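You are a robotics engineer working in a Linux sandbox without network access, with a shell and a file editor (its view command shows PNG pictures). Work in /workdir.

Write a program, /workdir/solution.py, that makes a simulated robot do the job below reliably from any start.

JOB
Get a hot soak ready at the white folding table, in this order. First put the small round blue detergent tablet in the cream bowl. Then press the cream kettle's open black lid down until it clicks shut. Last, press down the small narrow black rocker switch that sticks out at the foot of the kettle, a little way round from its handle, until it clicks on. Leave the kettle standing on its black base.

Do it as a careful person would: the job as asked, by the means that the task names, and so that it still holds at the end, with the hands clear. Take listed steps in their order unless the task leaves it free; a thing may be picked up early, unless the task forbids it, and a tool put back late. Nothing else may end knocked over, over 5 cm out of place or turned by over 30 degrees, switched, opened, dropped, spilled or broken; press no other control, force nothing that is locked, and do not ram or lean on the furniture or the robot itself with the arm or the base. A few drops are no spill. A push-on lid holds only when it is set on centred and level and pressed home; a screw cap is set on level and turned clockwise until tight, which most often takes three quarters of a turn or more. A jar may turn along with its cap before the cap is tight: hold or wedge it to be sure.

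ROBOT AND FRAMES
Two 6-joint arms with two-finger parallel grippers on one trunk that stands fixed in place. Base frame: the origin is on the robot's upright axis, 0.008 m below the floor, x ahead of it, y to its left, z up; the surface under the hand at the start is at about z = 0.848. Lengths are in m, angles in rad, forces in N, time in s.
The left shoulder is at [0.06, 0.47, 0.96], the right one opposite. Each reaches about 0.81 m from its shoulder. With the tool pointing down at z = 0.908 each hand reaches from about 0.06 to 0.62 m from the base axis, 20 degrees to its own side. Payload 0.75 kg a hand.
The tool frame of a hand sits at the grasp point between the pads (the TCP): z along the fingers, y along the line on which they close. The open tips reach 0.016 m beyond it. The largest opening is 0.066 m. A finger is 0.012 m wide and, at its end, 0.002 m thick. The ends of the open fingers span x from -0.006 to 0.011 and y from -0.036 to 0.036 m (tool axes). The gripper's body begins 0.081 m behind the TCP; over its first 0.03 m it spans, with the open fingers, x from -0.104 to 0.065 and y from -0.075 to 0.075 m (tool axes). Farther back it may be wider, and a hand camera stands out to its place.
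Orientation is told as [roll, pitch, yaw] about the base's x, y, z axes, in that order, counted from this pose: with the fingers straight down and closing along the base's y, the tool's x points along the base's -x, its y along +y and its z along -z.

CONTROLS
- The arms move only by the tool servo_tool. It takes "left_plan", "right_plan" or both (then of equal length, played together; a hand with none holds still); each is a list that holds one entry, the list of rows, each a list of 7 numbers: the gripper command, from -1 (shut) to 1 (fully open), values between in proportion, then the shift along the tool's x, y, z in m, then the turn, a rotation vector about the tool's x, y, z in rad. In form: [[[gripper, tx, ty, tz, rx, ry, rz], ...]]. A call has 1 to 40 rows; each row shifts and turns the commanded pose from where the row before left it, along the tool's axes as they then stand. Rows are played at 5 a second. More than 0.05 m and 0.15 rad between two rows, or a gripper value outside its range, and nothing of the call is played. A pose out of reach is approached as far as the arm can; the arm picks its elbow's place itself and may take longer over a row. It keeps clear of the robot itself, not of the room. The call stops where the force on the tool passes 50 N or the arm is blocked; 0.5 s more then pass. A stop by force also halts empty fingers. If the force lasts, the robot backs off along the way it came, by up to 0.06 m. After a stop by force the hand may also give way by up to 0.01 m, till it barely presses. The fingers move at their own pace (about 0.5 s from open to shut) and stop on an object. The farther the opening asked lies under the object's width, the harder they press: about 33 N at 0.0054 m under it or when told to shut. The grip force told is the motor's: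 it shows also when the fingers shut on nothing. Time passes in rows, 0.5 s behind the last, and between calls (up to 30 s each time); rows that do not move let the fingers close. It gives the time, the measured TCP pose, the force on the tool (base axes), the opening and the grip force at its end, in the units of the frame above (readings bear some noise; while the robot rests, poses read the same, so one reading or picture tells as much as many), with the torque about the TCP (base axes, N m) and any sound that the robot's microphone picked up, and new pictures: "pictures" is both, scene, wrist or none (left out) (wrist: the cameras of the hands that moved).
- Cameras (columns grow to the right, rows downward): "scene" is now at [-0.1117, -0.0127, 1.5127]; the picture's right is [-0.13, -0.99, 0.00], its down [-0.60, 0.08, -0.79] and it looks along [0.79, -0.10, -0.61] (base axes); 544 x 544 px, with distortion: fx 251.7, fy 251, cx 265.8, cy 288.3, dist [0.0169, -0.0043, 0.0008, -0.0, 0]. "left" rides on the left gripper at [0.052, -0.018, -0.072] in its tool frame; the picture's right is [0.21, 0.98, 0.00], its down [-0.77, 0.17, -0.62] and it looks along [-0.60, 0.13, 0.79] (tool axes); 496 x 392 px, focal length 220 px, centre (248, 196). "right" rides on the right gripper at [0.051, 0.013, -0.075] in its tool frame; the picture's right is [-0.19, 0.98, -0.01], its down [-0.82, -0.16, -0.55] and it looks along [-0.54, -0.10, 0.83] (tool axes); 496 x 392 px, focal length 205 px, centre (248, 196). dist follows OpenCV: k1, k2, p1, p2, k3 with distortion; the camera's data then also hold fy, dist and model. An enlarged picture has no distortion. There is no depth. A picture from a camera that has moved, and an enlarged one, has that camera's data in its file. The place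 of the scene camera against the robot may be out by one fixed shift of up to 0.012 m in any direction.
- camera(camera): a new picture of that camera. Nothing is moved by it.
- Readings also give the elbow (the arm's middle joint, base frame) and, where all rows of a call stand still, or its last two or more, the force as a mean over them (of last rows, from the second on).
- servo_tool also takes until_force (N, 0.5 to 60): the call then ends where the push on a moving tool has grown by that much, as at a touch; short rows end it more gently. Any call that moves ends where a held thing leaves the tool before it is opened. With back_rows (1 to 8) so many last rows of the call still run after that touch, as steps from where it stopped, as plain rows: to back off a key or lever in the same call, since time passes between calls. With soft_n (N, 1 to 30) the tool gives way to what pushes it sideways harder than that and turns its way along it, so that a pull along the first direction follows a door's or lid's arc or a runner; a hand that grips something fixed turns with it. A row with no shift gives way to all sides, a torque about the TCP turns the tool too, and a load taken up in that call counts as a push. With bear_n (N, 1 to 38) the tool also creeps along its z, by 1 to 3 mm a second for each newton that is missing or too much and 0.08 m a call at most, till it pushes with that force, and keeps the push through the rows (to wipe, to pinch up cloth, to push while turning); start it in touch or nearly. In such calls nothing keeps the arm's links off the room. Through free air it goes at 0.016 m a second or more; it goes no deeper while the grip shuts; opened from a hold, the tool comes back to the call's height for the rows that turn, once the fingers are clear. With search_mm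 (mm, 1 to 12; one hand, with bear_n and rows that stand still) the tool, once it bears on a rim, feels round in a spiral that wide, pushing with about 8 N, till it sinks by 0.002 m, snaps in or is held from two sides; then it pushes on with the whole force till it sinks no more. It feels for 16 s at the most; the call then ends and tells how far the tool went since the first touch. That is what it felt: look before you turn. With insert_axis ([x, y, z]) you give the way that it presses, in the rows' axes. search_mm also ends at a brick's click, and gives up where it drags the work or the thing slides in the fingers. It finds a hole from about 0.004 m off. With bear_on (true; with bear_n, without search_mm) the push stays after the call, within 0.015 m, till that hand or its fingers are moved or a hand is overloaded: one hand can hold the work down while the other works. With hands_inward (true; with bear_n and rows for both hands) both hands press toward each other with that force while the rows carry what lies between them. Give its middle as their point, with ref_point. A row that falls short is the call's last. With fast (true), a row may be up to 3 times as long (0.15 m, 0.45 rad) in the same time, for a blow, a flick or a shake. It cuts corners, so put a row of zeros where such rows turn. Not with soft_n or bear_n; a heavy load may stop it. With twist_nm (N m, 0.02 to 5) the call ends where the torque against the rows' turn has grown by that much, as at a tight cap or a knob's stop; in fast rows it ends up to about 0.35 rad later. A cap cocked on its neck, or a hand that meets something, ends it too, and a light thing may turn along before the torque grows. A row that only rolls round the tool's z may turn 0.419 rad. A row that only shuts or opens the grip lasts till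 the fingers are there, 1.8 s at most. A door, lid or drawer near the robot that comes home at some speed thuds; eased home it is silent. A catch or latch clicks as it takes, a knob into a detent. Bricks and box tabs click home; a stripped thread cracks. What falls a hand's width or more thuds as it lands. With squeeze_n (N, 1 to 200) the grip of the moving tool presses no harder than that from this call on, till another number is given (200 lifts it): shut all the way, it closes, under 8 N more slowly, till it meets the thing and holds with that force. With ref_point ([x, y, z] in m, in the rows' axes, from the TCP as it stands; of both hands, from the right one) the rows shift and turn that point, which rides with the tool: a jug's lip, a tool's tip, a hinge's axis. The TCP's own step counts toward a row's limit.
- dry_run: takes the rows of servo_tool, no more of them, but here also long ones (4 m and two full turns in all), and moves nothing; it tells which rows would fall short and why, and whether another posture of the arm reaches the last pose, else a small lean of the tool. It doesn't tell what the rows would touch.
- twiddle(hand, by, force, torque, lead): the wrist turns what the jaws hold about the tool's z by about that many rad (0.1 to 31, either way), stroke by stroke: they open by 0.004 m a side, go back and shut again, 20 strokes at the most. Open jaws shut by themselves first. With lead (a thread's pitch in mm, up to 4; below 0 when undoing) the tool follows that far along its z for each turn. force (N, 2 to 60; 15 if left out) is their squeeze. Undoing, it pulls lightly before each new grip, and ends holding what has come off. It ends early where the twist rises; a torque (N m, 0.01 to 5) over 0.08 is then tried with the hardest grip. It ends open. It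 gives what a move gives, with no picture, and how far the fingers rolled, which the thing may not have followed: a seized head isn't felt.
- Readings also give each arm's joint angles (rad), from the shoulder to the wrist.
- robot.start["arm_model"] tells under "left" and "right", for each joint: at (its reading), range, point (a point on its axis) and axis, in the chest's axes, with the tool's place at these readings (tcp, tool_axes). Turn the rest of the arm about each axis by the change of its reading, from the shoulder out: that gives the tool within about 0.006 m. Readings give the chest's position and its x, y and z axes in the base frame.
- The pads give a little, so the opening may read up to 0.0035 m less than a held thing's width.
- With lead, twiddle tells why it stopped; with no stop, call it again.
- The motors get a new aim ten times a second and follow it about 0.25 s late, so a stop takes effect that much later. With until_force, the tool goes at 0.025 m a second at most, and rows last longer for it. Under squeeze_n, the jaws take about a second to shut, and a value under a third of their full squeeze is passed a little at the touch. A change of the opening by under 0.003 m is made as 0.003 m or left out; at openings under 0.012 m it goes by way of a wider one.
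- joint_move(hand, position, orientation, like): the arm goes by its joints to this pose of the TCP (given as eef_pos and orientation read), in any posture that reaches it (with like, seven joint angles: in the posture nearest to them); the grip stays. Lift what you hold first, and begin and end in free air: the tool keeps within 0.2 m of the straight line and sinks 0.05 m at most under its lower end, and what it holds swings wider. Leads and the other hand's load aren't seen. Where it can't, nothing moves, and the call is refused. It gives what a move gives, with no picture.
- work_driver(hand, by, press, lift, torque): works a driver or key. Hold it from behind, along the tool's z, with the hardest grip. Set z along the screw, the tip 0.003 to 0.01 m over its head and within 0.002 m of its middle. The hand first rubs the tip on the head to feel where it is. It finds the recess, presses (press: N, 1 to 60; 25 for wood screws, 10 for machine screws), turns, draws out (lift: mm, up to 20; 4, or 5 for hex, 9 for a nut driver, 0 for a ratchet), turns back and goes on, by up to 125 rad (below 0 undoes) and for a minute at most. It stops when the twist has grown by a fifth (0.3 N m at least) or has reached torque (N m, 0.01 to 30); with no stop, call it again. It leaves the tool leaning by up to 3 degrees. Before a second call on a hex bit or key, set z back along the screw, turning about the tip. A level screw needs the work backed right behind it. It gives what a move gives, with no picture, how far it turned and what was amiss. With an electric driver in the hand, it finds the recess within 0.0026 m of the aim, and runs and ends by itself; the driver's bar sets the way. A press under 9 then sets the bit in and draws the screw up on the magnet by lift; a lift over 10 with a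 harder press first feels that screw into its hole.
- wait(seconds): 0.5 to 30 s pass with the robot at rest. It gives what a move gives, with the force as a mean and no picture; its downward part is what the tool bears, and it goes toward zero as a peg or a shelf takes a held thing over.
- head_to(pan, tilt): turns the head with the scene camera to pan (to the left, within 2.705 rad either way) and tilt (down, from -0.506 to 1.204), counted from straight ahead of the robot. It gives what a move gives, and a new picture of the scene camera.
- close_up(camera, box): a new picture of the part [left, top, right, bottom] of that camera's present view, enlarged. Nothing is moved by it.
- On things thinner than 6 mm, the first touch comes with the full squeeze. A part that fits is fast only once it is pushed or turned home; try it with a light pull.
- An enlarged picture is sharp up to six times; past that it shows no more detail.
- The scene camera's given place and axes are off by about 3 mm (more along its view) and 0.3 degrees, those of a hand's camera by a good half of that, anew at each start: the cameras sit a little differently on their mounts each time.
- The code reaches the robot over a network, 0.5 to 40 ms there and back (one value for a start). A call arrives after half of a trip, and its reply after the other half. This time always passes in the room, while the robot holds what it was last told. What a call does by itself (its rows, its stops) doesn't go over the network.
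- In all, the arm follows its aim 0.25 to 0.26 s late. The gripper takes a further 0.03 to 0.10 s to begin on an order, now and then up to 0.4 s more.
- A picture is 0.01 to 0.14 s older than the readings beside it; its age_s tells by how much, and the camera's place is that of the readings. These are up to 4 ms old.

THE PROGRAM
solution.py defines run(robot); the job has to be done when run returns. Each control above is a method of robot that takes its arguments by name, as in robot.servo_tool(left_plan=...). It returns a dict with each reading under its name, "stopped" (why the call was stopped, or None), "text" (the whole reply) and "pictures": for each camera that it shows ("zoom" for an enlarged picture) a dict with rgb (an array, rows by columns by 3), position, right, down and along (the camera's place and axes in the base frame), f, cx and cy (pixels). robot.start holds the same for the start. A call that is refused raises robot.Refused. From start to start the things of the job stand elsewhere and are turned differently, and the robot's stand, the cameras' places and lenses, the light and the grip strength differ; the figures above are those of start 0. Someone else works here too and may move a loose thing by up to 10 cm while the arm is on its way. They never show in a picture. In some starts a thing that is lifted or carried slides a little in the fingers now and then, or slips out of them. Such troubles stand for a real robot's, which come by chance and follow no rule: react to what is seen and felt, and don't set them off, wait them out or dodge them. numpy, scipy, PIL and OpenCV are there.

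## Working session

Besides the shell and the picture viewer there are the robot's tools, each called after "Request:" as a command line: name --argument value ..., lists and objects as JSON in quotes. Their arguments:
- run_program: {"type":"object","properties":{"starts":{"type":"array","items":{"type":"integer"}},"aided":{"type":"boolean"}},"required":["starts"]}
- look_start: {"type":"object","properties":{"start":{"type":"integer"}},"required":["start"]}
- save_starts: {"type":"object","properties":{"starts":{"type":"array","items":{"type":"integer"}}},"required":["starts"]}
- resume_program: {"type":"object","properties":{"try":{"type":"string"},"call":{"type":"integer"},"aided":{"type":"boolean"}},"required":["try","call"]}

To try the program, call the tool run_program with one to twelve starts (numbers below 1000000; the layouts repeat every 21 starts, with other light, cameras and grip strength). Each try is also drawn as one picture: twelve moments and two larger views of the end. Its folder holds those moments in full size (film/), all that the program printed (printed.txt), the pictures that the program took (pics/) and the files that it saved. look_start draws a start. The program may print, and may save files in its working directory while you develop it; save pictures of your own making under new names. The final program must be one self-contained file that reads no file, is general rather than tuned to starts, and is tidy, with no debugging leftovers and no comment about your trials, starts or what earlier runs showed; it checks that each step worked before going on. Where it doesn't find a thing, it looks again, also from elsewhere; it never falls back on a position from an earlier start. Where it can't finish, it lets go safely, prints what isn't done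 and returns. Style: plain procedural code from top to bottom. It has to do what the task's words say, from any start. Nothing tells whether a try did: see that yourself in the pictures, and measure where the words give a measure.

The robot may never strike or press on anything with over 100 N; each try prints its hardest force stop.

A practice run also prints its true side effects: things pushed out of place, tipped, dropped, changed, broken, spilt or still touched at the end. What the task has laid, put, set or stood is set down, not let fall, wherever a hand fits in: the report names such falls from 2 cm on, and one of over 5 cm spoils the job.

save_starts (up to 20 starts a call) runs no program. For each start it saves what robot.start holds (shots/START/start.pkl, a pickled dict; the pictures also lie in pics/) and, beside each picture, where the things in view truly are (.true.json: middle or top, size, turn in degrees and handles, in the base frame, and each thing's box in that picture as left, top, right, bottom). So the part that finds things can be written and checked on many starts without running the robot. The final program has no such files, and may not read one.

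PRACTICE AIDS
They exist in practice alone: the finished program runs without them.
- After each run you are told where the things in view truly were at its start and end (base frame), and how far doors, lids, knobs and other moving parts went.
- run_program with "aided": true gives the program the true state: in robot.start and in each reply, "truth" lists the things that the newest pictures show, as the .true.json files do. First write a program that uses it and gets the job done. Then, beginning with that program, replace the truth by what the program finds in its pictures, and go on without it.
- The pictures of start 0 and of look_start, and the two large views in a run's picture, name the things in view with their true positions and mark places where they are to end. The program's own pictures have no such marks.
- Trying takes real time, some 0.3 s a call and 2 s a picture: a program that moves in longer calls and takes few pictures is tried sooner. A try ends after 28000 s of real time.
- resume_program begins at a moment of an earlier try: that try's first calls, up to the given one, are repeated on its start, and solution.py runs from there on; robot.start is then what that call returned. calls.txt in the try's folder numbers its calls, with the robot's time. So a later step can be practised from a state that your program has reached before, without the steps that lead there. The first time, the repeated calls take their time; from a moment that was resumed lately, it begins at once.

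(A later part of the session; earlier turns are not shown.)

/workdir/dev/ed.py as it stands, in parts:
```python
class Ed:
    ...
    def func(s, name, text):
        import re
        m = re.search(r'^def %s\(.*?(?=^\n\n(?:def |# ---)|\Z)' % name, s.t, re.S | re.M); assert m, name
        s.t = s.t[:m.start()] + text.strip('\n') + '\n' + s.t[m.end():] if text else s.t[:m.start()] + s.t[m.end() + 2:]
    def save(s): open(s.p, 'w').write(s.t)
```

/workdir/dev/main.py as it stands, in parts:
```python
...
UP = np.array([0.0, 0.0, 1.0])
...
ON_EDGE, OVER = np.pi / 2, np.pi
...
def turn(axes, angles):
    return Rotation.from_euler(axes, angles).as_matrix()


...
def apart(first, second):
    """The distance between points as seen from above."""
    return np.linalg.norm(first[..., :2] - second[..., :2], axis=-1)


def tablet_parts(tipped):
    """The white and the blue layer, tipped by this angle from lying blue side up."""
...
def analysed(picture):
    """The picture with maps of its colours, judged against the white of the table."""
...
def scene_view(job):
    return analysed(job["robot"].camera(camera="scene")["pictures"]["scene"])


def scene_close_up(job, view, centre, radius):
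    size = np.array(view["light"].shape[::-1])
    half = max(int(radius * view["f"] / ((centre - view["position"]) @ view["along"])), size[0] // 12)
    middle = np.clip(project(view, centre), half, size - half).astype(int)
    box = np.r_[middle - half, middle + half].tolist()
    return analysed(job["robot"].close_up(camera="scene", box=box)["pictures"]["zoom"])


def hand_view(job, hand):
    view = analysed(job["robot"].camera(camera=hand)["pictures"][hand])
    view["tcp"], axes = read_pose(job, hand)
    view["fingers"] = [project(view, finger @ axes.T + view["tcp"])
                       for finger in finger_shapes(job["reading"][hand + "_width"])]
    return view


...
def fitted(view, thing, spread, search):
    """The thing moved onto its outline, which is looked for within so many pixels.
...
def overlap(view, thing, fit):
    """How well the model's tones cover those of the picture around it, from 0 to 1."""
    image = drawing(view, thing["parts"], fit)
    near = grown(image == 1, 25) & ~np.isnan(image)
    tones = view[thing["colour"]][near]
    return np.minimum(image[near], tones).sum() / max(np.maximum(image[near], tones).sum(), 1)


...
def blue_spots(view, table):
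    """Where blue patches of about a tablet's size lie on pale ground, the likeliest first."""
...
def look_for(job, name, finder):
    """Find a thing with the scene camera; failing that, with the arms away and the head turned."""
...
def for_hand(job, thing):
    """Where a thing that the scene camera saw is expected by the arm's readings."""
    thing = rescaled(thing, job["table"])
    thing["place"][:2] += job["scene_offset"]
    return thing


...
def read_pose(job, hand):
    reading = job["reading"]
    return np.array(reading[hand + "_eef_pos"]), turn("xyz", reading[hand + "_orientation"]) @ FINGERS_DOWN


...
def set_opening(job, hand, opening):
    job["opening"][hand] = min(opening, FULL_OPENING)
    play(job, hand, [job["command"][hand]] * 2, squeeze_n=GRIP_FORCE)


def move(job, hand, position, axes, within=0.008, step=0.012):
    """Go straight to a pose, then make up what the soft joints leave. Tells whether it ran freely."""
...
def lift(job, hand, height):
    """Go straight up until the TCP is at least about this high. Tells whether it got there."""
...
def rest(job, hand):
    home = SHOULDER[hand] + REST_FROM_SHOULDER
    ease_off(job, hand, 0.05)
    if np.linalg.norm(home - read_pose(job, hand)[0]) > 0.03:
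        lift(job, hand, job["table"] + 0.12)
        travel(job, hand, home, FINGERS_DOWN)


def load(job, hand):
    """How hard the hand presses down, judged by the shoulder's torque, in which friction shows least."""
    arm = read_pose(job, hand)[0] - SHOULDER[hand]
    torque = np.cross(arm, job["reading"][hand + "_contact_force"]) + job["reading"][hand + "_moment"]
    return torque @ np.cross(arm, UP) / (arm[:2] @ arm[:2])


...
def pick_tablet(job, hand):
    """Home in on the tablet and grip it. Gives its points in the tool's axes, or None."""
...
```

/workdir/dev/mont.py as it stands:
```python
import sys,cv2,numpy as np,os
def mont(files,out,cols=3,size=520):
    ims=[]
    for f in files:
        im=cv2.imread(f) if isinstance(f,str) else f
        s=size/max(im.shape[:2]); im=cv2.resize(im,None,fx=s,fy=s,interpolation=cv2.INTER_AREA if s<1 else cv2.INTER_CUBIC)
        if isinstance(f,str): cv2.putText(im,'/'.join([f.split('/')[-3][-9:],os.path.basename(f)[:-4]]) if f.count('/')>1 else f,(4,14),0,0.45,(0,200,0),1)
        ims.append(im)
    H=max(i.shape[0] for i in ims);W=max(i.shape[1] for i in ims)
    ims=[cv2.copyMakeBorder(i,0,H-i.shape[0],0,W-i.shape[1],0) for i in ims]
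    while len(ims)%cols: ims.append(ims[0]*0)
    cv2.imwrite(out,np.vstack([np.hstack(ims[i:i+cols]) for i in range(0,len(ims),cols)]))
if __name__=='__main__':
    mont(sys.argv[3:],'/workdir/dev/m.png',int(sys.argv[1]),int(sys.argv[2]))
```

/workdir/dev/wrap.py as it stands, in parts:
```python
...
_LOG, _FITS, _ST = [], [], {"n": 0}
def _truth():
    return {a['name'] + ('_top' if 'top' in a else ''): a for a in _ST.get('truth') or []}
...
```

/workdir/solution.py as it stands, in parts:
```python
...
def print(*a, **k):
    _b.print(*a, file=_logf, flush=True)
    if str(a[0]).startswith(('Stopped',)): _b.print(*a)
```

```bash
cd /workdir && sed -n 780,1100p dev/main.py
```

```text
    return None


def set_down(job, hand, position, opening):
    """Lower what the hand holds until it rests, with the TCP at about this point, and let go of it."""
    press_down(job, hand, position - 0.015 * UP, TOUCH_FORCE)
    pressing = job["command"][hand]
    play(job, hand, [blend(pressing, job["unloaded"].pop(hand, pressing), 0.6)])
    set_opening(job, hand, opening)


def place_tablet(job, hand, held):
    """Carry the tablet to the bowl and set it down inside. Tells whether it is then seen there."""
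    opening = job["reading"][hand + "_width"] + 0.012
    for _ in range(4):
        foot = for_hand(job, job["bowl"])["place"][:3]
        if apart(foot, SHOULDER[hand]) > BOWL_REACH + 0.025:
            break
        offset, axes = release_pose(job, hand, held, opening, np.zeros((0, 3)))
        height = carrying_height(job) - foot[2] - offset[2]
        if not (lift(job, hand, carrying_height(job)) and holding(job, hand)
                and travel(job, hand, *raised(hand, foot + offset, axes, height), step=0.02) and holding(job, hand)):
            break
        bowl = confirm(job, hand, "bowl", find_bowl)
        if bowl is not None:
            offset, axes = release_pose(job, hand, held, opening, bowl_contents(bowl))
            position = bowl["place"][:3] + offset
            move(job, hand, *raised(hand, position, axes, 0.7 * height), within=0.015)
            move(job, hand, *raised(hand, position, axes, 0.03), within=0.005)
            set_down(job, hand, position, opening)
            lift(job, hand, carrying_height(job))
            return in_bowl(sight_tablet(job, hand, bowl["place"]), bowl)
        look_for(job, "bowl", find_bowl)
    return False


def look_into_bowl(job, hand):
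    """Whether the hand's camera sees the tablet in the bowl, where the rim can hide it from the head."""
    bowl = for_hand(job, job["bowl"])
    position, axes = bowl["place"][:3], turn("z", bearing(hand, bowl["place"])) @ FINGERS_DOWN
    job["opening"][hand] = FULL_OPENING
    travel(job, hand, *raised(hand, position, axes, carrying_height(job) - position[2] + 0.02))
    tablet = sight_tablet(job, hand, bowl["place"])
    rest(job, hand)
    return in_bowl(tablet, bowl)


def nearer_spot(job, hand):
    """A spot where the hand can get into the bowl, with room also for what lies against the bowl."""
    foot = for_hand(job, job["bowl"])["place"][:3]
    touches = [apart(patch, foot).min() < BOWL_RADIUS for patch in job["clutter"]]
    against = [patch for patch, touch in zip(job["clutter"], touches) if touch]
    others = [patch for patch, touch in zip(job["clutter"], touches) if not touch]
    carried = np.vstack([foot + cone(BOWL_RADIUS, 0.02, BOWL_RADIUS + 0.03, BOWL_HEIGHT)] + against)
    tree = obstacles(dict(job, clutter=others), without="bowl")
    best, best_score = None, -np.inf
    for margin in (0.02, 0.035, 0.05):
        for swing in np.linspace(-0.3, 0.3, 25):
            spot = turn("z", bearing(hand, foot) + swing) @ [BOWL_REACH - margin, 0, 0]
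            way = np.r_[(SHOULDER[hand] + spot - foot)[:2], 0]
            gap = min(tree.query(carried + share * way)[0].min() for share in (0.4, 0.7, 1))
            score = min(gap, 0.025) - 0.1 * np.linalg.norm(way) + 0.2 * margin
            if score > best_score:
                best, best_score = job["bowl"]["place"][:3] + way, score
    return best


def slide_bowl(job, hand, spot):
    """Take the bowl by its near rim and slide it over the table to this spot."""
    place = for_hand(job, job["bowl"])["place"]
    way = np.r_[spot[:2] - job["bowl"]["place"][:2], 0]
    rim = placed(turn("z", bearing(hand, place)) @ BOWL_GRIP, place)
    axes = reaching_axes(hand, [rim + 0.01 * UP, rim + way + 0.01 * UP], bearing(hand, place), BOWL_FLARE)
    if axes is None:
        raise RuntimeError("the bowl is out of reach")
    tree = obstacles(job, without="bowl")
    axes = max((axes @ turn("z", roll) for roll in (np.pi / 2, -np.pi / 2)),
               key=lambda rolled: min(clearance(job, tree, hand, point, rolled, 0.05) for point in (rim, rim + way)))
    standoff = -0.05 * axes[:, 2]
    opening = job["opening"][hand] = 0.045
    if not travel(job, hand, *raised(hand, rim + standoff, axes, 0.04)):
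        return
    bowl = confirm(job, hand, "bowl", find_bowl)
    if bowl is None:
        return
    rim = rim + bowl["place"][:3] - place[:3]
    if move(job, hand, rim + standoff, axes) and move(job, hand, rim, axes, within=0.004):
        set_opening(job, hand, 0)
        start = read_pose(job, hand)[0]
        creep(job, hand, start + way + 0.006 * UP)
        if holding(job, hand):
            set_down(job, hand, start + way, opening)
            job["bowl"] = dict(job["bowl"], place=job["bowl"]["place"] + np.r_[way, 0, 0, 0])
        set_opening(job, hand, opening)
    move(job, hand, read_pose(job, hand)[0] + standoff, axes)


def return_bowl(job, hand, spot):
    for _ in range(3):
        if apart(look_for(job, "bowl", find_bowl)["place"], spot) < 0.03:
            return
        slide_bowl(job, hand, spot)
        rest(job, hand)
    if apart(look_for(job, "bowl", find_bowl)["place"], spot) > 0.04:
        print("Not done: the bowl could not be put back in its place")


def put_tablet_in_bowl(job):
    bowl_was = None
    for _ in range(8):
        look_for(job, "kettle", find_kettle)
        bowl = look_for(job, "bowl", find_bowl)
        view = scene_view(job)
        job["clutter"] = find_clutter(job, view)
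        hand = nearest_hand(bowl["place"][:3])
        if "picked_at" in job and find_tablet(job, view) is None and look_into_bowl(job, hand):
            break
        tablet = look_for(job, "tablet", find_tablet)
        if in_bowl(tablet, bowl):
            break
        hand = nearest_hand(tablet["place"][:3], bowl["place"][:3])
        if apart(for_hand(job, bowl)["place"], SHOULDER[hand]) > BOWL_REACH:
            bowl_was = bowl_was or bowl
            slide_bowl(job, hand, nearer_spot(job, hand))
            rest(job, hand)
            continue
        held = pick_tablet(job, hand)
        done = held is not None and place_tablet(job, hand, held)
        let_go(job, hand)
        if done:
            break
    else:
        raise RuntimeError("the tablet could not be brought into the bowl")
    if bowl_was is not None:
        return_bowl(job, hand, rescaled(bowl_was, job["table"])["place"])


def let_go(job, hand):
    """Put back what the hand still holds, and take the hand away."""
    if holding(job, hand) and "picked_at" in job:
        position, axes = job["picked_at"]
        lift(job, hand, carrying_height(job))
        travel(job, hand, *raised(hand, position, axes, carrying_height(job) - position[2]))
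        move(job, hand, *raised(hand, position, axes, 0.03))
        set_down(job, hand, position, job["reading"][hand + "_width"] + 0.02)
    rest(job, hand)


# ---------------------------------------------------------------- the kettle

def lid_point(kettle, hand, spot, gap, angle=0.0):
    """The point so far off a spot on this hand's side of the lid, with the lid open by this angle."""
    point = spot * [1, np.sign(SHOULDER[hand][1]), 1] + gap * UP
    return placed(turn("y", -angle) @ point + LID_HINGE, kettle["place"])


def bear_on_lid(job, hand, kettle, spot, axes, force):
    """Press on a spot of the lowered lid. Tells whether it clicked or bore this force."""
    tip = axes @ FINGERTIP
    move(job, hand, lid_point(kettle, hand, spot, 0.02) - tip, axes, within=0.005)
    return job["clicked"] or press_down(job, hand, lid_point(kettle, hand, spot, -0.025) - tip, force)


def press_lid(job, hand):
    """Swing the lid down with the shut fingers and press it home. Tells whether it clicked."""
    kettle = for_hand(job, job["kettle"])
    angles = np.linspace(max(kettle["lid"], 0.5), 0.5, 7)
    arc = [lid_point(kettle, hand, LID_FRONT - [0.012, 0, 0], 0, angle) for angle in angles]
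    above = lid_point(kettle, hand, LID_FRONT, 0.04)
    axes = pressing_axes(hand, arc + [above])
    if axes is None:
        raise RuntimeError("the lid is out of reach")
    tip = axes @ FINGERTIP
    job["opening"][hand] = FULL_OPENING
    if not travel(job, hand, lid_point(kettle, hand, LID_FRONT, 0.1, angles[0]) - tip, axes):
        return False
    seen = confirm(job, hand, "kettle", find_kettle)
    if seen is None:
        return False
    set_opening(job, hand, 0)
    job["clicked"] = False
    offset = seen["place"][:3] - kettle["place"][:3]
    if play(job, hand, [(point + offset - tip, axes) for point in arc], step=0.008):
        kettle = sight(job, hand, dict(seen, parts=kettle_parts(0))) or seen
        bear_on_lid(job, hand, kettle, LID_FRONT, axes, PRESS_FORCE)
    return job["clicked"]


def shut_lid(job):
    clicked = False
    look_for(job, "kettle", find_kettle)
    for _ in range(4):
        hand = nearest_hand(job["kettle"]["place"][:3])
        clicked |= press_lid(job, hand)
        rest(job, hand)
        if look_for(job, "kettle", find_kettle)["lid"] > 0:
            clicked = False
        if clicked:
            return
    raise RuntimeError("the lid did not click shut")


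def hold_kettle(job, hand):
    """Bear on the shut lid, so that a stiff switch can't tip the kettle. Tells whether it is held."""
    kettle = for_hand(job, job["kettle"])
    above = lid_point(kettle, hand, LID_BACK, 0.06)
    axes = pressing_axes(hand, [above])
    if axes is None:
        return False
    job["opening"][hand] = 0
    kettle = confirm(job, hand, "kettle", find_kettle) if travel(job, hand, above - axes @ FINGERTIP, axes) else None
    job["clicked"] = False
    return kettle is not None and bear_on_lid(job, hand, kettle, LID_BACK, axes, HOLD_FORCE)


def press_switch(job, hand, force):
    """Home in on the switch and press it down, till it clicks or bears this force."""
    kettle = dict(for_hand(job, job["kettle"]), parts=switch_parts())
    spot = placed(SWITCH_TOP, kettle["place"])
    axes = pressing_axes(hand, [spot + 0.04 * UP])
    if axes is None:
        raise RuntimeError("the switch is out of reach")
    # Rolled on its side, the hand keeps off the kettle and sees the switch against the table.
    axes = axes @ turn("z", -np.pi / 2 if hand == "left" else np.pi / 2)
    tip = axes @ FINGERTIP
    standoff = 0.04 * UP - 0.05 * axes[:, 2] - tip
    job["opening"][hand] = 0
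    if not travel(job, hand, spot + standoff, axes):
        return
    for attempt in range(4):
        kettle = sight(job, hand, kettle)
        if kettle is None:
            break
        shift = np.linalg.norm((placed(SWITCH_TOP, kettle["place"]) - spot)[:2])
        spot = placed(SWITCH_TOP, kettle["place"])
        if attempt > 0 and shift < 0.008:
            move(job, hand, spot + 0.015 * UP - tip, axes, within=0.005)
            press_down(job, hand, spot - 0.02 * UP - tip, force)
            ease_off(job, hand, 0.04)
            break
        move(job, hand, spot + 0.03 * UP - tip, axes, within=0.005)
    move(job, hand, spot + standoff, axes, within=0.015)


def lamp_lit(job):
    """Whether the lamp in the switch shines: a bright spot with black all round it."""
    spot = placed(SWITCH_TOP - 0.01 * UP, job["kettle"]["place"])
    close = scene_close_up(job, scene_view(job), spot, 0.1)
    count, labels, stats, centres = cv2.connectedComponentsWithStats((close["light"] > 0.8).astype(np.uint8))
    pixel = np.linalg.norm(spot - close["position"]) / close["f"]
    widths = np.sqrt(stats[1:, cv2.CC_STAT_AREA]) * pixel
    distances = np.linalg.norm(centres[1:] - project(close, spot), axis=1) * pixel
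    return bool(np.any((widths > 0.0015) & (widths < 0.01) & (distances < 0.01)))


def switch_on(job):
    for attempt in range(4):
        place = job["kettle"]["place"]
        hand = nearest_hand(placed(6 * SWITCH_TOP, place))
        helper = "right" if hand == "left" else "left"
        if hold_kettle(job, helper):
            press_switch(job, hand, PRESS_FORCE)
        elif attempt > 1:
            press_switch(job, hand, HOLD_FORCE)
        rest(job, hand)
        rest(job, helper)
        look_for(job, "kettle", find_kettle)
        if lamp_lit(job):
            return
    raise RuntimeError("the switch did not come on")


# ---------------------------------------------------------------- the job

def run(robot):
    job = dict(robot=robot, reading=robot.start, clicked=False, table=ROUGH_TABLE_HEIGHT,
               scene_offset=np.zeros(2), clutter=[], command={}, unloaded={}, opening={}, lens={})
    for hand in SHOULDER:
        position, axes = job["command"][hand] = read_pose(job, hand)
        job["opening"][hand] = FULL_OPENING
        job["lens"][hand] = (robot.start["pictures"][hand]["position"] - position) @ axes
    steps = [("put the tablet in the bowl", put_tablet_in_bowl),
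             ("shut the kettle's lid", shut_lid),
             ("switch the kettle on", switch_on)]
    try:
        for hand in SHOULDER:
            rest(job, hand)
        pan, tilt = HEAD_POSES[0]
        robot.head_to(pan=pan, tilt=tilt)
        while steps:
            steps[0][1](job)
            print("Done:", steps.pop(0)[0])
    except (RuntimeError, robot.Refused) as reason:
        print(f"Stopped: {reason}. Not done:", "; ".join(name for name, _ in steps))
        for hand in SHOULDER:
            let_go(job, hand)
```

```bash
cd /workdir && cat dev/build.sh dev/wrap.py dev/ed.py dev/lg.sh dev/l2.sh dev/x_tab.py dev/x_flip.py dev/showfits.py; ls runs; ls runs/018* | head -30
```

```text
#!/bin/sh
# development build: log goes to log.txt so that the run's reply stays short
cd /workdir; cat dev/main.py dev/wrap.py $@ > solution.py
cat >> solution.py <<'X'
import builtins as _b
_logf = open('log.txt', 'w')
def print(*a, **k):
    _b.print(*a, file=_logf, flush=True)
    if str(a[0]).startswith(('Stopped',)): _b.print(*a)
X


# ================= development wrapper =================
import pickle as _pk, time as _tm, traceback as _tb
np.set_printoptions(precision=4, suppress=True, linewidth=200)
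_LOG, _FITS, _ST = [], [], {"n": 0}
def _truth():
    return {a['name'] + ('_top' if 'top' in a else ''): a for a in _ST.get('truth') or []}
class _Proxy:
    def __init__(s, r): s._r = r; s.start = r.start; s.Refused = r.Refused; _ST['truth'] = r.start.get('truth')
    def __getattr__(s, name):
        f = getattr(s._r, name)
        def g(**k):
            r = f(**k); _ST['n'] += 1
            if r.get('truth'): _ST['truth'] = r['truth']
            for p in r['pictures'].values(): p['n'] = _ST['n']
            if r.get('heard') and name != 'servo_tool': print('   HEARD', name, r['heard'])
            return r
        return g
def _wrap(name, after):
    f = globals()[name]
    def g(*a, **k):
        r = f(*a, **k); after(r, *a, **k); return r
    globals()[name] = g
def _after_play(ok, job, hand, poses, *a, **k):
    r = job['reading']; p, R = read_pose(job, hand); T = _truth(); s = ''
    who = '<'.join([f.name for f in _tb.extract_stack()[::-1] if f.name not in ('g', '_after_play')][:2])
    if 'detergent tablet' in T and np.linalg.norm(T['detergent tablet']['centre'] - p) < 0.06:
        s += f" tab-tcp {np.round((T['detergent tablet']['centre'] - p) * 1000)} foot {T['detergent tablet']['foot_top_z'][0]} tilt {T['detergent tablet']['tilt']}"
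    _LOG.append(dict({k: v for k, v in r.items() if k not in ('pictures', 'text')}, n=_ST['n'], hand=hand, command=poses[-1], who=who, truth=T))
    if 'kettle switch' in T and 'kettle lid' in T:
        k_ = np.r_[T['kettle switch']['pivot'], T['kettle lid']['pivot']]; d_ = np.round((k_ - _ST.get('k', k_)) * 1000); _ST['k'] = k_
        if np.abs(d_).max() > 0: s += f" KETTLE MOVED {d_}"
    if 'starch bowl' in T:
        k_ = np.array(T['starch bowl']['centre']); d_ = np.round((k_ - _ST.get('b', k_)) * 1000); _ST['b'] = k_
        if np.abs(d_).max() > 0: s += f" BOWL MOVED {d_} tilt {T['starch bowl']['tilt']} yaw {T['starch bowl']['yaw']} foot {T['starch bowl']['foot_top_z'][0]}"
    o_ = 'left' if hand == 'right' else 'right'
    if o_ in job['unloaded']: s += f" other {load(job, o_):.0f}"
    s += ' ' + str([T[n]['now'] for n in ('kettle lid', 'kettle switch') if n in T])
    print(f"  {_ST['n']:3d} {r['time']:5.1f} {hand[0]} {who} {p} err {np.round((p - poses[-1][0]) * 1000)} lean {np.degrees(np.arccos(min(1,-R[2,2]))):.0f} F {np.round(r[hand+'_contact_force']).astype(int)} L {load(job, hand):.0f} w {r[hand+'_width']}{s}", *[f'{k.upper()}:{r[k]}' for k in ('heard', 'stopped') if r.get(k)])
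_wrap('play', _after_play)
def _after_fit(r, view, thing, spread, search):
    _FITS.append(dict(view={k: v for k, v in view.items() if k not in ('light', 'pale', 'black', 'blue', 'cream')}, thing=dict(thing, place=thing['place'].copy(), view=None), spread=spread, search=search, result=dict(r, fit=r['fit'].copy(), view=None), truth=_truth(), who=[f.name for f in _tb.extract_stack()]))
_wrap('fitted', _after_fit)
def _show(name):
    def after(r, *a, **k):
        if r is None: print(f"{_ST['n']} {name}: None", f"last match {_FITS[-1]['result']['match']:.2f}" if _FITS else ''); return
        T = _truth(); e = ''
        key = {'blue': 'detergent tablet', 'cream': 'starch bowl'}.get(r['colour'])
        if key in T: e = f"ERR {np.round((r['place'][:3] - np.r_[T[key]['centre'][:2], T[key]['foot_top_z'][0]]) * 1000)} size {T[key]['size']}"
        if key is None and 'kettle switch' in T and 'kettle lid' in T: e = f"ERR sw {np.round((placed(SWITCH_TOP, r['place']) - T['kettle switch']['handles'][0]) * 1000)} hinge {np.round((placed(LID_HINGE, r['place']) - T['kettle lid']['pivot']) * 1000)}"
        print(f"{_ST['n']} {name} {r['colour']}: {r['place']} turn {np.round(np.degrees(r['fit'][6:]), 1)} match {r['match']:.2f}{' lid %.1f' % r['lid'] if 'lid' in r else ''}{' TIPPED %.1f' % r['tipped'] if r.get('tipped') else ''} {e}")
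    _wrap(name, after)
for _n in ('find_kettle', 'find_bowl', 'find_tablet', 'sight', 'sight_tablet'): _show(_n)
for _n in ('lamp_lit', 'look_into_bowl', 'nearer_spot', 'hold_kettle', 'press_lid', 'press_switch', 'place_tablet'): _wrap(_n, lambda r, *a, _n=_n, **k: print(_ST['n'], _n, '->', r))
_wrap('release_pose', lambda r, job, hand, held, opening, c: print('release_pose', r[0], 'contents', len(c), 'lean', np.degrees(np.arccos(min(1,-r[1][2, 2]))).round(), 'R', apart(for_hand(job, job['bowl'])['place'], SHOULDER[hand]).round(3), 'gap', round(clearance(job, obstacles(dict(job, clutter=[])), hand, for_hand(job, job['bowl'])['place'][:3] + r[0], r[1], opening), 4)))
_run = run
def run(robot):
    t = _tm.process_time()
    for h in SHOULDER:
        if h not in robot.start['pictures']: robot.start['pictures'][h] = robot.camera(camera=h)['pictures'][h]
    try: _run(_Proxy(robot))
    finally:
        _pk.dump(dict(log=_LOG, model=robot.start.get('arm_model')), open('readings.pkl', 'wb'))
        _pk.dump(_FITS, open('fits.pkl', 'wb')); print('cpu', round(_tm.process_time() - t, 1))
class Ed:
    def __init__(s, path='/workdir/dev/main.py'): s.p = path; s.t = open(path).read()
    def rep(s, a, b, n=1):
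        assert s.t.count(a) == n, (a, s.t.count(a)); s.t = s.t.replace(a, b)
    def func(s, name, text):
        import re
        m = re.search(r'^def %s\(.*?(?=^\n\n(?:def |# ---)|\Z)' % name, s.t, re.S | re.M); assert m, name
        s.t = s.t[:m.start()] + text.strip('\n') + '\n' + s.t[m.end():] if text else s.t[:m.start()] + s.t[m.end() + 2:]
    def save(s): open(s.p, 'w').write(s.t)
#!/bin/sh
# lg.sh run from to
sed -n "/$2/,/$3/p" /workdir/runs/$1/log.txt | sed 's/press_down</pd</; s/press_switch/sw/; s/press_lid/lid/; s/pick_tablet/pick/; s/ w 0.0 / /; s/  */ /g; s/\[ /[/g; s/\. / /g; s/\.\]/]/g; s/-0\.0\([],]\)/0\1/g; s/-0\([] ]\)/0\1/g' | cut -c1-190
#!/bin/sh
sh /workdir/dev/lg.sh "$1" "$2" "$3" | sed 's/ \[81.*, 0.0\]//; s/turn \[[^]]*\]//; s/ size.*//; s/ F \[[^]]*\]//; s/place_tablet/place/; s/slide_bowl/slide/'

def shut_lid(job): raise RuntimeError("test over")

def _flip(job):
    look_for(job, "kettle", find_kettle); look_for(job, "bowl", find_bowl); t = look_for(job, "tablet", find_tablet)
    c = np.array(_truth()['detergent tablet']['centre']); d = turn("z", t["place"][3]) @ [0, -1, 0]
    job["opening"]["right"] = 0
    travel(job, "right", c - 0.04 * d + 0.1 * UP, FINGERS_DOWN)
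    move(job, "right", c - 0.04 * d + 0.026 * UP, FINGERS_DOWN, within=0.002)
    creep(job, "right", c + 0.02 * d + 0.027 * UP)
    rest(job, "right")
    for k in range(2):
        scene_close_up(job, scene_view(job), c, 0.1)
    print(_truth()['detergent tablet'])
    _put(job)
    raise RuntimeError("test over")
_put = put_tablet_in_bowl
put_tablet_in_bowl = _flip
import sys,pickle; sys.path.insert(0,'/workdir/dev')
from main import *
from mont import mont
def draw(f,res=None,label=''):
    v=analysed(f['view']); r=res or f['result']; im=v['rgb'][:,:,::-1].copy()
    p,n=visible_edges(v,r['parts'],r['fit'])
    for u in model_pixels(v,p,r['fit']): cv2.circle(im,tuple(np.round(u*8).astype(int)),8,(0,0,255),-1,cv2.LINE_AA,3)
    if im.shape[0]>400: im=cv2.resize(im,(392,392),interpolation=cv2.INTER_AREA); im=cv2.copyMakeBorder(im,0,0,52,52,0)
    cv2.putText(im,f"{label} {v.get('n')} m{r['match']:.2f}",(5,20),0,.7,(0,255,0),2)
    return im
if __name__=='__main__':
    ims=[]
    for a in sys.argv[3:]:
        d,_,ns=a.partition(':'); import glob; d=glob.glob(f'/workdir/runs/{d}*')[0]
        F=pickle.load(open(d+'/fits.pkl','rb')); by={}
        for f in F:
            n=f['view'].get('n')
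            if (ns and str(n) in ns.split(',')) or (not ns and 'tcp' in f['view']):
                if n not in by or f['result']['match']>by[n]['result']['match'] or len(by[n]['thing']['parts'])==2 and f['thing']['colour']=='black': by[n]=f
        ims+=[draw(f,label=d[-8:]) for f in by.values()]
    mont(ims,'/workdir/dev/m.png',int(sys.argv[1]),int(sys.argv[2]))
003_start3
004_start16
005_start0
006_start0
007_start0
008_start1
008_start2
008_start3
008_start4
008_start5
008_start6
009_start3
009_start5
009_start7
009_start8
010_start3
010_start4
010_start5
010_start6
011_start15
011_start16
011_start6
012_start15
012_start16
012_start6
013_start10
013_start12
013_start13
013_start16
013_start32
013_start9
014_start14
014_start16
014_start17
014_start18
014_start19
014_start20
014_start27
015_start27
016_start27
017_start27
018_start27
calls.txt
film
film.png
fits.pkl
log.txt
pics
printed.txt
readings.pkl
solution.py
```

```bash
cd /workdir && cat > dev/t_edge.py <<'E'
import sys,pickle; sys.path.insert(0,'/workdir/dev')
from main import *
np.set_printoptions(precision=4, suppress=True, linewidth=200)
for d in sys.argv[1:]:
    F=pickle.load(open(f'/workdir/runs/{d}/fits.pkl','rb')); by={}
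    for f in F:
        if f['thing']['colour']=='blue': by.setdefault(f['view'].get('n'),[]).append(f)
    for n,fs in by.items():
        v=analysed(fs[0]['view'])
        sc=[(round(float(overlap(v,f['result'],f['result']['fit'])),2), round(f['result']['match'],2), round(f['result']['tipped'],1), round(f['result']['place'][3],1)) for f in fs]
        print(d,n,'hand' if 'tcp' in v else 'scene', [tuple(map(float,s)) for s in sorted(sc)[::-1][:4]])
E
python dev/t_edge.py 017_start27 018_start27 | head -40; python dev/showfits.py 4 400 018_start27
```

```text
017_start27 8 scene [(0.9, 0.98, 1.6, 2.9), (0.66, 0.64, 1.6, -0.2), (0.63, 0.46, 1.6, -0.0), (0.3, 0.26, 1.6, 2.2)]
017_start27 11 hand [(0.83, 1.0, 1.6, 2.9), (0.83, 1.0, 1.6, -0.2), (0.82, 1.0, 1.6, 2.9), (0.82, 0.97, 1.6, 6.0)]
017_start27 14 hand [(0.86, 0.96, 1.6, -0.2), (0.22, 0.22, 0.0, -0.0), (0.06, 0.21, 3.1, 0.0)]
017_start27 16 hand [(0.9, 0.96, 1.6, 2.9), (0.83, 0.8, 1.6, -0.2), (0.65, 0.54, 1.6, 0.0), (0.23, 0.16, 1.6, 2.1)]
017_start27 18 hand [(0.87, 0.85, 1.6, -0.2), (0.09, 0.23, 0.0, 0.0), (0.07, 0.18, 3.1, 0.0)]
017_start27 22 hand [(0.91, 1.0, 1.6, 2.9), (0.7, 0.62, 1.6, -0.1), (0.63, 0.49, 1.6, 0.0), (0.32, 0.23, 0.0, -0.0)]
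017_start27 24 hand [(0.86, 0.92, 1.6, -0.2), (0.24, 0.26, 0.0, 0.0), (0.07, 0.23, 3.1, -0.0)]
017_start27 27 hand [(0.91, 1.0, 1.6, 2.9), (0.75, 0.68, 1.6, -0.1), (0.71, 0.6, 1.6, -0.0), (0.24, 0.26, 0.0, 0.0)]
017_start27 30 hand [(0.87, 0.96, 1.6, -0.2), (0.24, 0.24, 0.0, -0.0), (0.05, 0.19, 3.1, -0.0)]
017_start27 33 hand [(0.9, 0.94, 1.6, 2.9), (0.79, 0.69, 1.6, -0.2), (0.63, 0.5, 1.6, 0.1), (0.26, 0.26, 0.0, -0.0)]
017_start27 36 hand [(0.88, 0.95, 1.6, -0.2), (0.22, 0.22, 0.0, -0.0), (0.05, 0.16, 3.1, -0.0)]
017_start27 39 hand [(0.91, 1.0, 1.6, 2.9), (0.79, 0.67, 1.6, -0.2), (0.69, 0.58, 1.6, -0.0), (0.28, 0.25, 0.0, -0.0)]
017_start27 42 hand [(0.89, 0.98, 1.6, -0.2), (0.23, 0.23, 0.0, -0.0), (0.06, 0.19, 3.1, 0.0)]
017_start27 45 hand [(0.91, 1.0, 1.6, 2.9), (0.8, 0.67, 1.6, -0.2), (0.7, 0.61, 1.6, -0.0), (0.23, 0.14, 1.6, 2.1)]
017_start27 48 hand [(0.88, 0.95, 1.6, -0.2), (0.24, 0.21, 0.0, -0.0), (0.06, 0.16, 3.1, 0.0)]
017_start27 57 scene [(0.9, 0.92, 1.6, 2.9), (0.66, 0.64, 1.6, -0.2), (0.64, 0.46, 1.6, -0.0), (0.32, 0.19, 1.6, 2.2)]
017_start27 60 hand [(0.84, 1.0, 1.6, 2.9), (0.82, 1.0, 1.6, 6.0), (0.81, 0.97, 1.6, 2.9), (0.81, 0.97, 1.6, -0.2)]
017_start27 63 hand [(0.89, 0.96, 1.6, -0.2), (0.24, 0.24, 0.0, -0.0), (0.04, 0.18, 3.1, 0.0)]
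017_start27 66 hand [(0.91, 1.0, 1.6, 2.9), (0.82, 0.72, 1.6, -0.2), (0.69, 0.56, 1.6, 0.0), (0.24, 0.12, 1.6, 2.1)]
017_start27 68 hand [(0.85, 0.72, 1.6, -0.2), (0.21, 0.26, 0.0, -0.0), (0.07, 0.17, 3.1, 0.0)]
017_start27 71 hand [(0.91, 0.98, 1.6, 2.9), (0.71, 0.63, 1.6, -0.1), (0.67, 0.54, 1.6, 0.0), (0.29, 0.26, 0.0, 0.0)]
017_start27 74 hand [(0.87, 0.91, 1.6, -0.2), (0.25, 0.2, 0.0, 0.0), (0.05, 0.17, 3.1, 0.0)]
017_start27 76 hand [(0.9, 0.96, 1.6, 2.9), (0.82, 0.68, 1.6, -0.2), (0.66, 0.51, 1.6, 0.0), (0.23, 0.24, 0.0, -0.0)]
017_start27 78 hand [(0.89, 0.92, 1.6, 2.9), (0.84, 0.81, 1.6, -0.2), (0.67, 0.52, 1.6, -0.0), (0.24, 0.15, 1.6, 2.1)]
017_start27 81 hand [(0.89, 0.93, 1.6, -0.2), (0.16, 0.25, 0.0, -0.0), (0.07, 0.19, 3.1, 0.0)]
017_start27 84 hand [(0.92, 1.0, 1.6, 2.9), (0.73, 0.65, 1.6, -0.1), (0.64, 0.51, 1.6, 0.0), (0.23, 0.13, 1.6, 2.1)]
017_start27 87 hand [(0.87, 0.95, 1.6, -0.2), (0.24, 0.21, 0.0, -0.0), (0.06, 0.16, 3.1, -0.0)]
017_start27 90 hand [(0.9, 0.96, 1.6, 2.9), (0.79, 0.68, 1.6, -0.2), (0.72, 0.6, 1.6, -0.0), (0.25, 0.11, 1.6, 2.2)]
017_start27 93 hand [(0.88, 0.93, 1.6, -0.2), (0.23, 0.25, 0.0, -0.0), (0.07, 0.19, 3.1, 0.0)]
017_start27 96 hand [(0.91, 1.0, 1.6, 2.9), (0.79, 0.69, 1.6, -0.2), (0.71, 0.61, 1.6, -0.0), (0.24, 0.23, 0.0, -0.0)]
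017_start27 105 scene [(0.9, 0.98, 1.6, 2.9), (0.66, 0.64, 1.6, -0.2), (0.62, 0.46, 1.6, -0.0), (0.32, 0.22, 1.6, 2.2)]
017_start27 108 hand [(0.84, 1.0, 1.6, 6.0), (0.84, 1.0, 1.6, -0.2), (0.83, 1.0, 1.6, 2.9), (0.83, 1.0, 1.6, 2.9)]
017_start27 111 hand [(0.89, 0.96, 1.6, 2.9), (0.79, 0.72, 1.6, -0.2), (0.69, 0.58, 1.6, -0.0), (0.27, 0.23, 0.0, -0.0)]
017_start27 114 hand [(0.9, 0.93, 1.6, -0.2), (0.24, 0.22, 0.0, 0.0), (0.04, 0.16, 3.1, 0.0)]
017_start27 117 hand [(0.91, 1.0, 1.6, 2.9), (0.8, 0.72, 1.6, -0.2), (0.7, 0.62, 1.6, 0.0), (0.26, 0.12, 1.6, 2.2)]
017_start27 119 hand [(0.85, 0.83, 1.6, -0.2), (0.21, 0.24, 0.0, -0.0), (0.07, 0.12, 3.1, 0.0)]
017_start27 122 hand [(0.91, 1.0, 1.6, 2.9), (0.74, 0.67, 1.6, -0.1), (0.71, 0.6, 1.6, -0.0), (0.25, 0.26, 0.0, 0.0)]
017_start27 125 hand [(0.89, 0.98, 1.6, -0.2), (0.19, 0.19, 0.0, -0.0), (0.08, 0.21, 3.1, -0.0)]
017_start27 128 hand [(0.9, 0.96, 1.6, 2.9), (0.8, 0.66, 1.6, -0.2), (0.69, 0.59, 1.6, 0.0), (0.24, 0.23, 0.0, -0.0)]
017_start27 131 hand [(0.88, 0.94, 1.6, -0.2), (0.24, 0.22, 0.0, -0.0), (0.06, 0.19, 3.1, -0.0)]
```

View /workdir/dev/m.png

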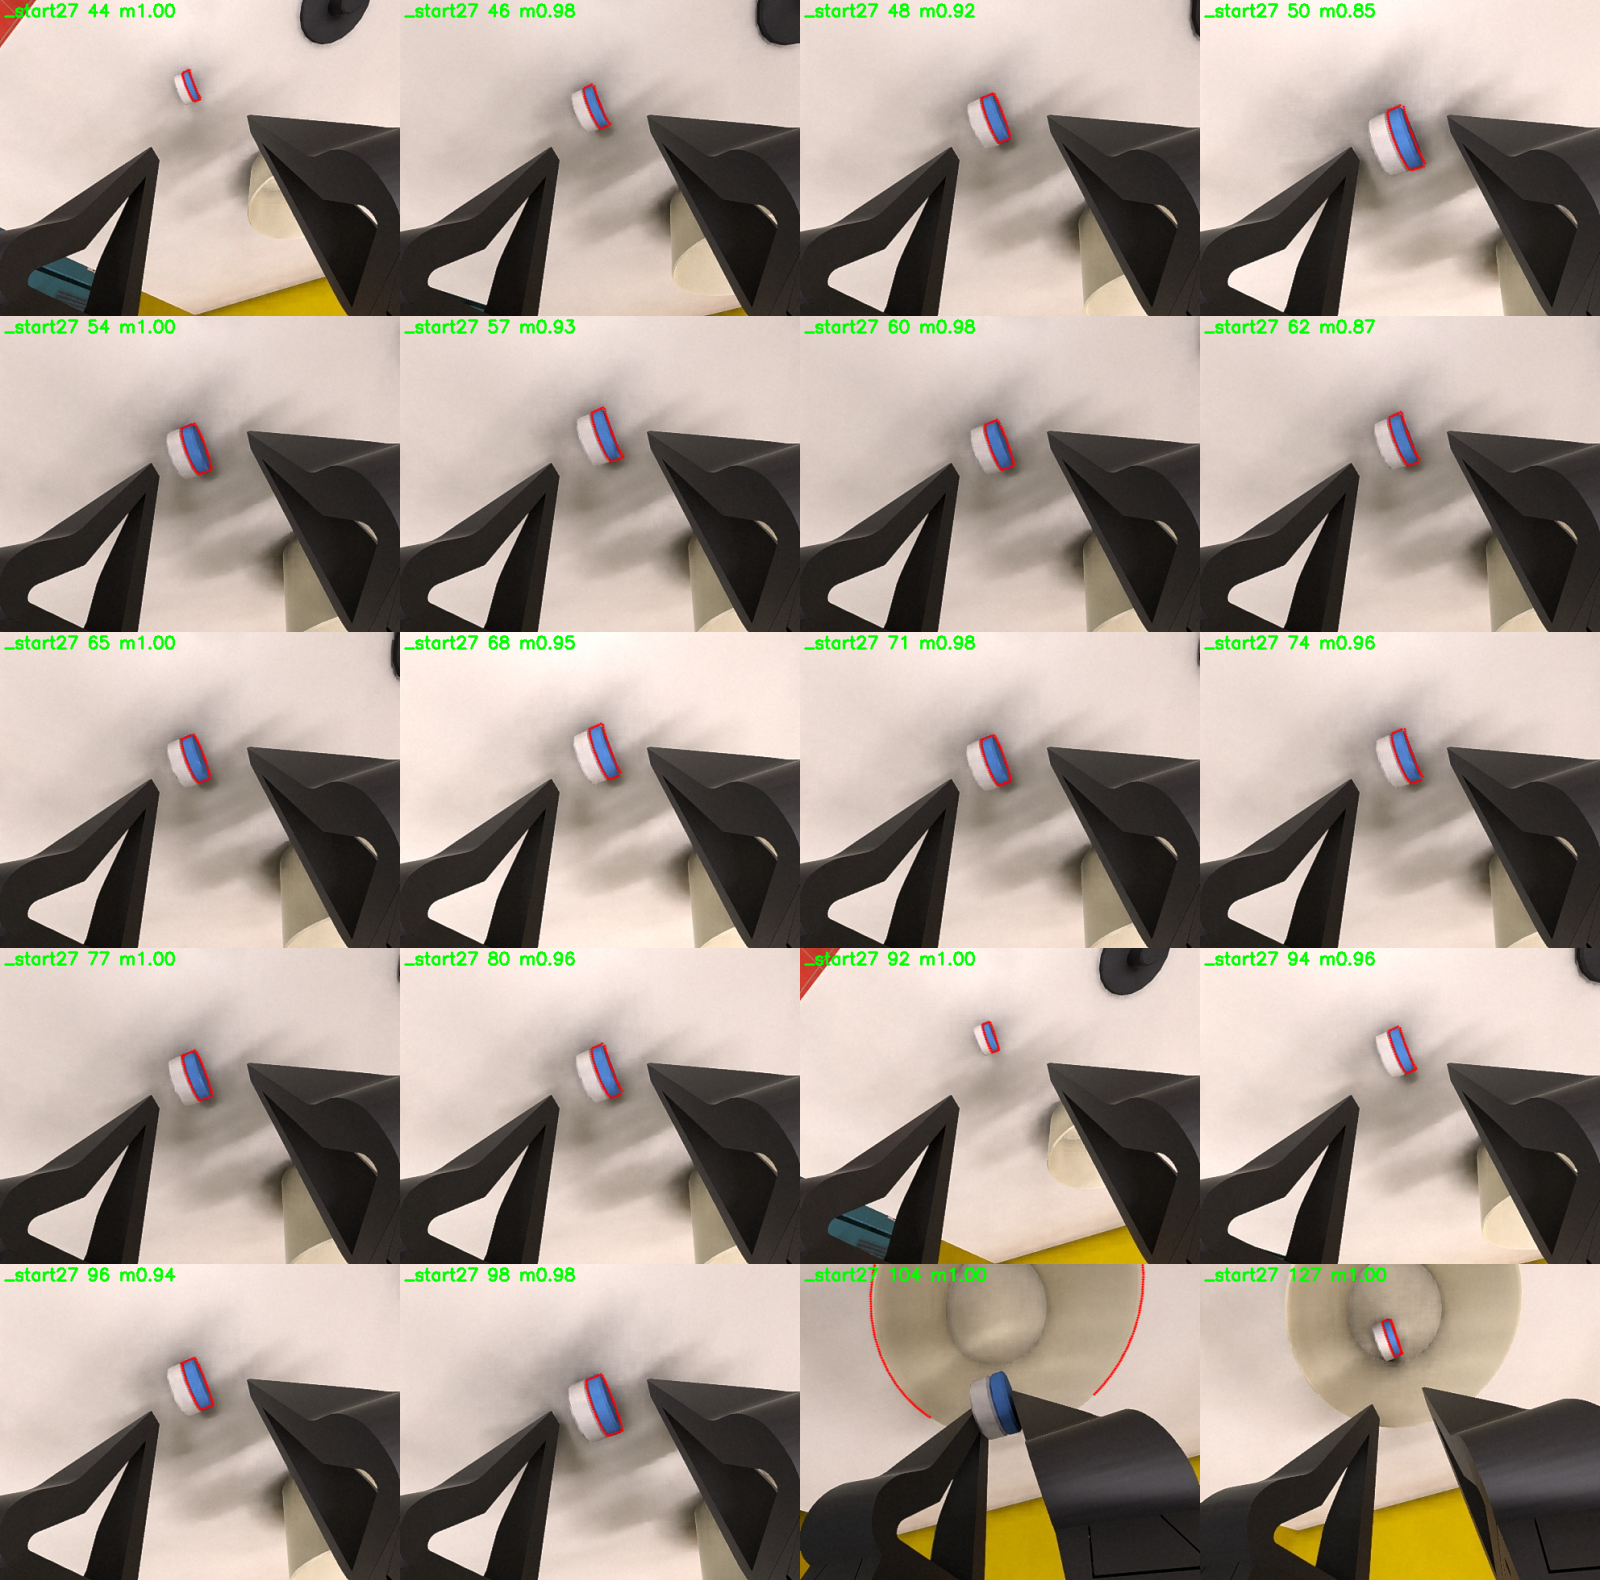

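```bash
cd /workdir && cp dev/main.py dev/main_v4.py && cat > /tmp/e.py <<'E'
import sys; sys.path.insert(0,'/workdir/dev')
from ed import Ed
e=Ed()
e.func('fit_tablet','''
def fit_tablet(view, spot, scale, spread, expected=(0, 0)):
    """The tablet at this spot, tipped and turned as expected unless another way suits much better. Or None."""
    best, best_score = None, 0.45
    for tipped, yaw in [expected, (0, 0), (OVER, 0)] + [(ON_EDGE, yaw) for yaw in np.arange(12) * np.pi / 6]:
        tablet = dict(parts=tablet_parts(tipped), colour="blue", place=np.r_[spot, yaw, scale, 1], tipped=tipped)
        tablet = fitted(view, tablet, spread, 24)
        score = overlap(view, tablet, tablet["fit"]) + 0.1 * ((tipped, yaw) == expected)
        if score > best_score and tablet["match"] > 0.5:
            best, best_score = tablet, score
        if best_score > 0.9:
            break
    return best
''')
e.func('sight_tablet','''
def sight_tablet(job, hand, near):
    """The tablet as the hand's own camera sees it in the neighbourhood of this point, or None."""
    view, known = hand_view(job, hand), for_hand(job, job["tablet"])
    spots = [spot for spot in blue_spots(view, job["table"]) if apart(spot, near) < 0.15]
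    if not spots:
        return None
    yaw, scale = known["place"][3:5]
    return fit_tablet(view, spots[0], scale, [0.05, 0.05, 0.02, 0.2, 0, 0], (known["tipped"], yaw))
''')
e.save()
E
python /tmp/e.py; cat > dev/x_flip.py <<'E'

def _flip(job):
    look_for(job, "kettle", find_kettle); look_for(job, "bowl", find_bowl); t = look_for(job, "tablet", find_tablet)
    held = pick_tablet(job, "right")
    p, R = read_pose(job, "right")
    axis = turn("z", t["place"][3]) @ [1, 0, 0]
    lift(job, "right", p[2] + 0.04)
    R2 = Rotation.from_rotvec(axis * 0.75).as_matrix() @ R
    move(job, "right", p + 0.04 * UP, R2)
    move(job, "right", p + 0.018 * UP, R2, within=0.003)
    set_opening(job, "right", 0.035)
    lift(job, "right", p[2] + 0.1)
    rest(job, "right")
    for k in range(2):
        scene_close_up(job, scene_view(job), p, 0.1)
    print(_ST['n'], _truth()['detergent tablet'])
    del job["picked_at"]
    _put(job)
    raise RuntimeError("test over")
_put = put_tablet_in_bowl
put_tablet_in_bowl = _flip
E
sh dev/build.sh dev/x_flip.py; python - <<'E'
import json,glob
for s in range(40):
    for f in glob.glob(f'/workdir/shots/{s}/pics/*scene*.true.json'):
        d=json.load(open(f))
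        L=d if isinstance(d,list) else d.get('things',d)
        for a in L:
            if 'tablet' in a['name']: print(s,a.get('tilt'),end='; ')
E
```

```text
0 0; 1 0; 2 0; 3 0; 4 0; 5 0; 6 0; 7 0; 8 0; 9 0; 10 0; 12 0; 13 0; 14 0; 15 0; 16 0; 17 0; 18 0; 19 0; 20 0; 21 0; 22 0; 23 0; 24 0; 25 0; 26 0; 27 0; 28 0; 29 0; 30 0; 31 0; 32 0; 33 0; 34 0; 35 0; 36 0; 37 0; 38 0; 39 0; 
```

Request:
resume_program --try "014_start27" --call 69 --aided true

```text
start 27: the program ran to its end; ended at 127 s after 80 calls; force stops 0; side effects: starch bowl was pushed out of place; picture: runs/019_start27/film.png
truly, at the start (base frame, m): detergent tablet middle [0.428, -0.336, 0.85], turned -40.0 degrees; kettle lid middle [0.5, 0.078, 1.119], turned to 81.8 degrees (shut 0.0, open 82.0); kettle switch middle [0.49, 0.176, 0.88], turned to 0.0 degrees (shut 0.0, open 14.0)
truly, at the end (base frame, m): detergent tablet middle [0.634, -0.231, 0.861], turned 25.0 degrees; kettle lid middle [0.5, 0.078, 1.119], turned to 81.8 degrees (shut 0.0, open 82.0); kettle switch middle [0.49, 0.176, 0.88], turned to 0.0 degrees (shut 0.0, open 14.0)
truly, parts that move: kettle lid turns from 0 (shut) to 82 (open) degrees: 81.8 at the start, 81.8 to 81.8 on the way, 81.8 at the end; kettle switch turns from 0 (shut) to 14 (open) degrees: 0 at the start, 0 to 0 on the way, 0 at the end
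Stopped: test over. Not done: put the tablet in the bowl; shut the kettle's lid; switch the kettle on
```

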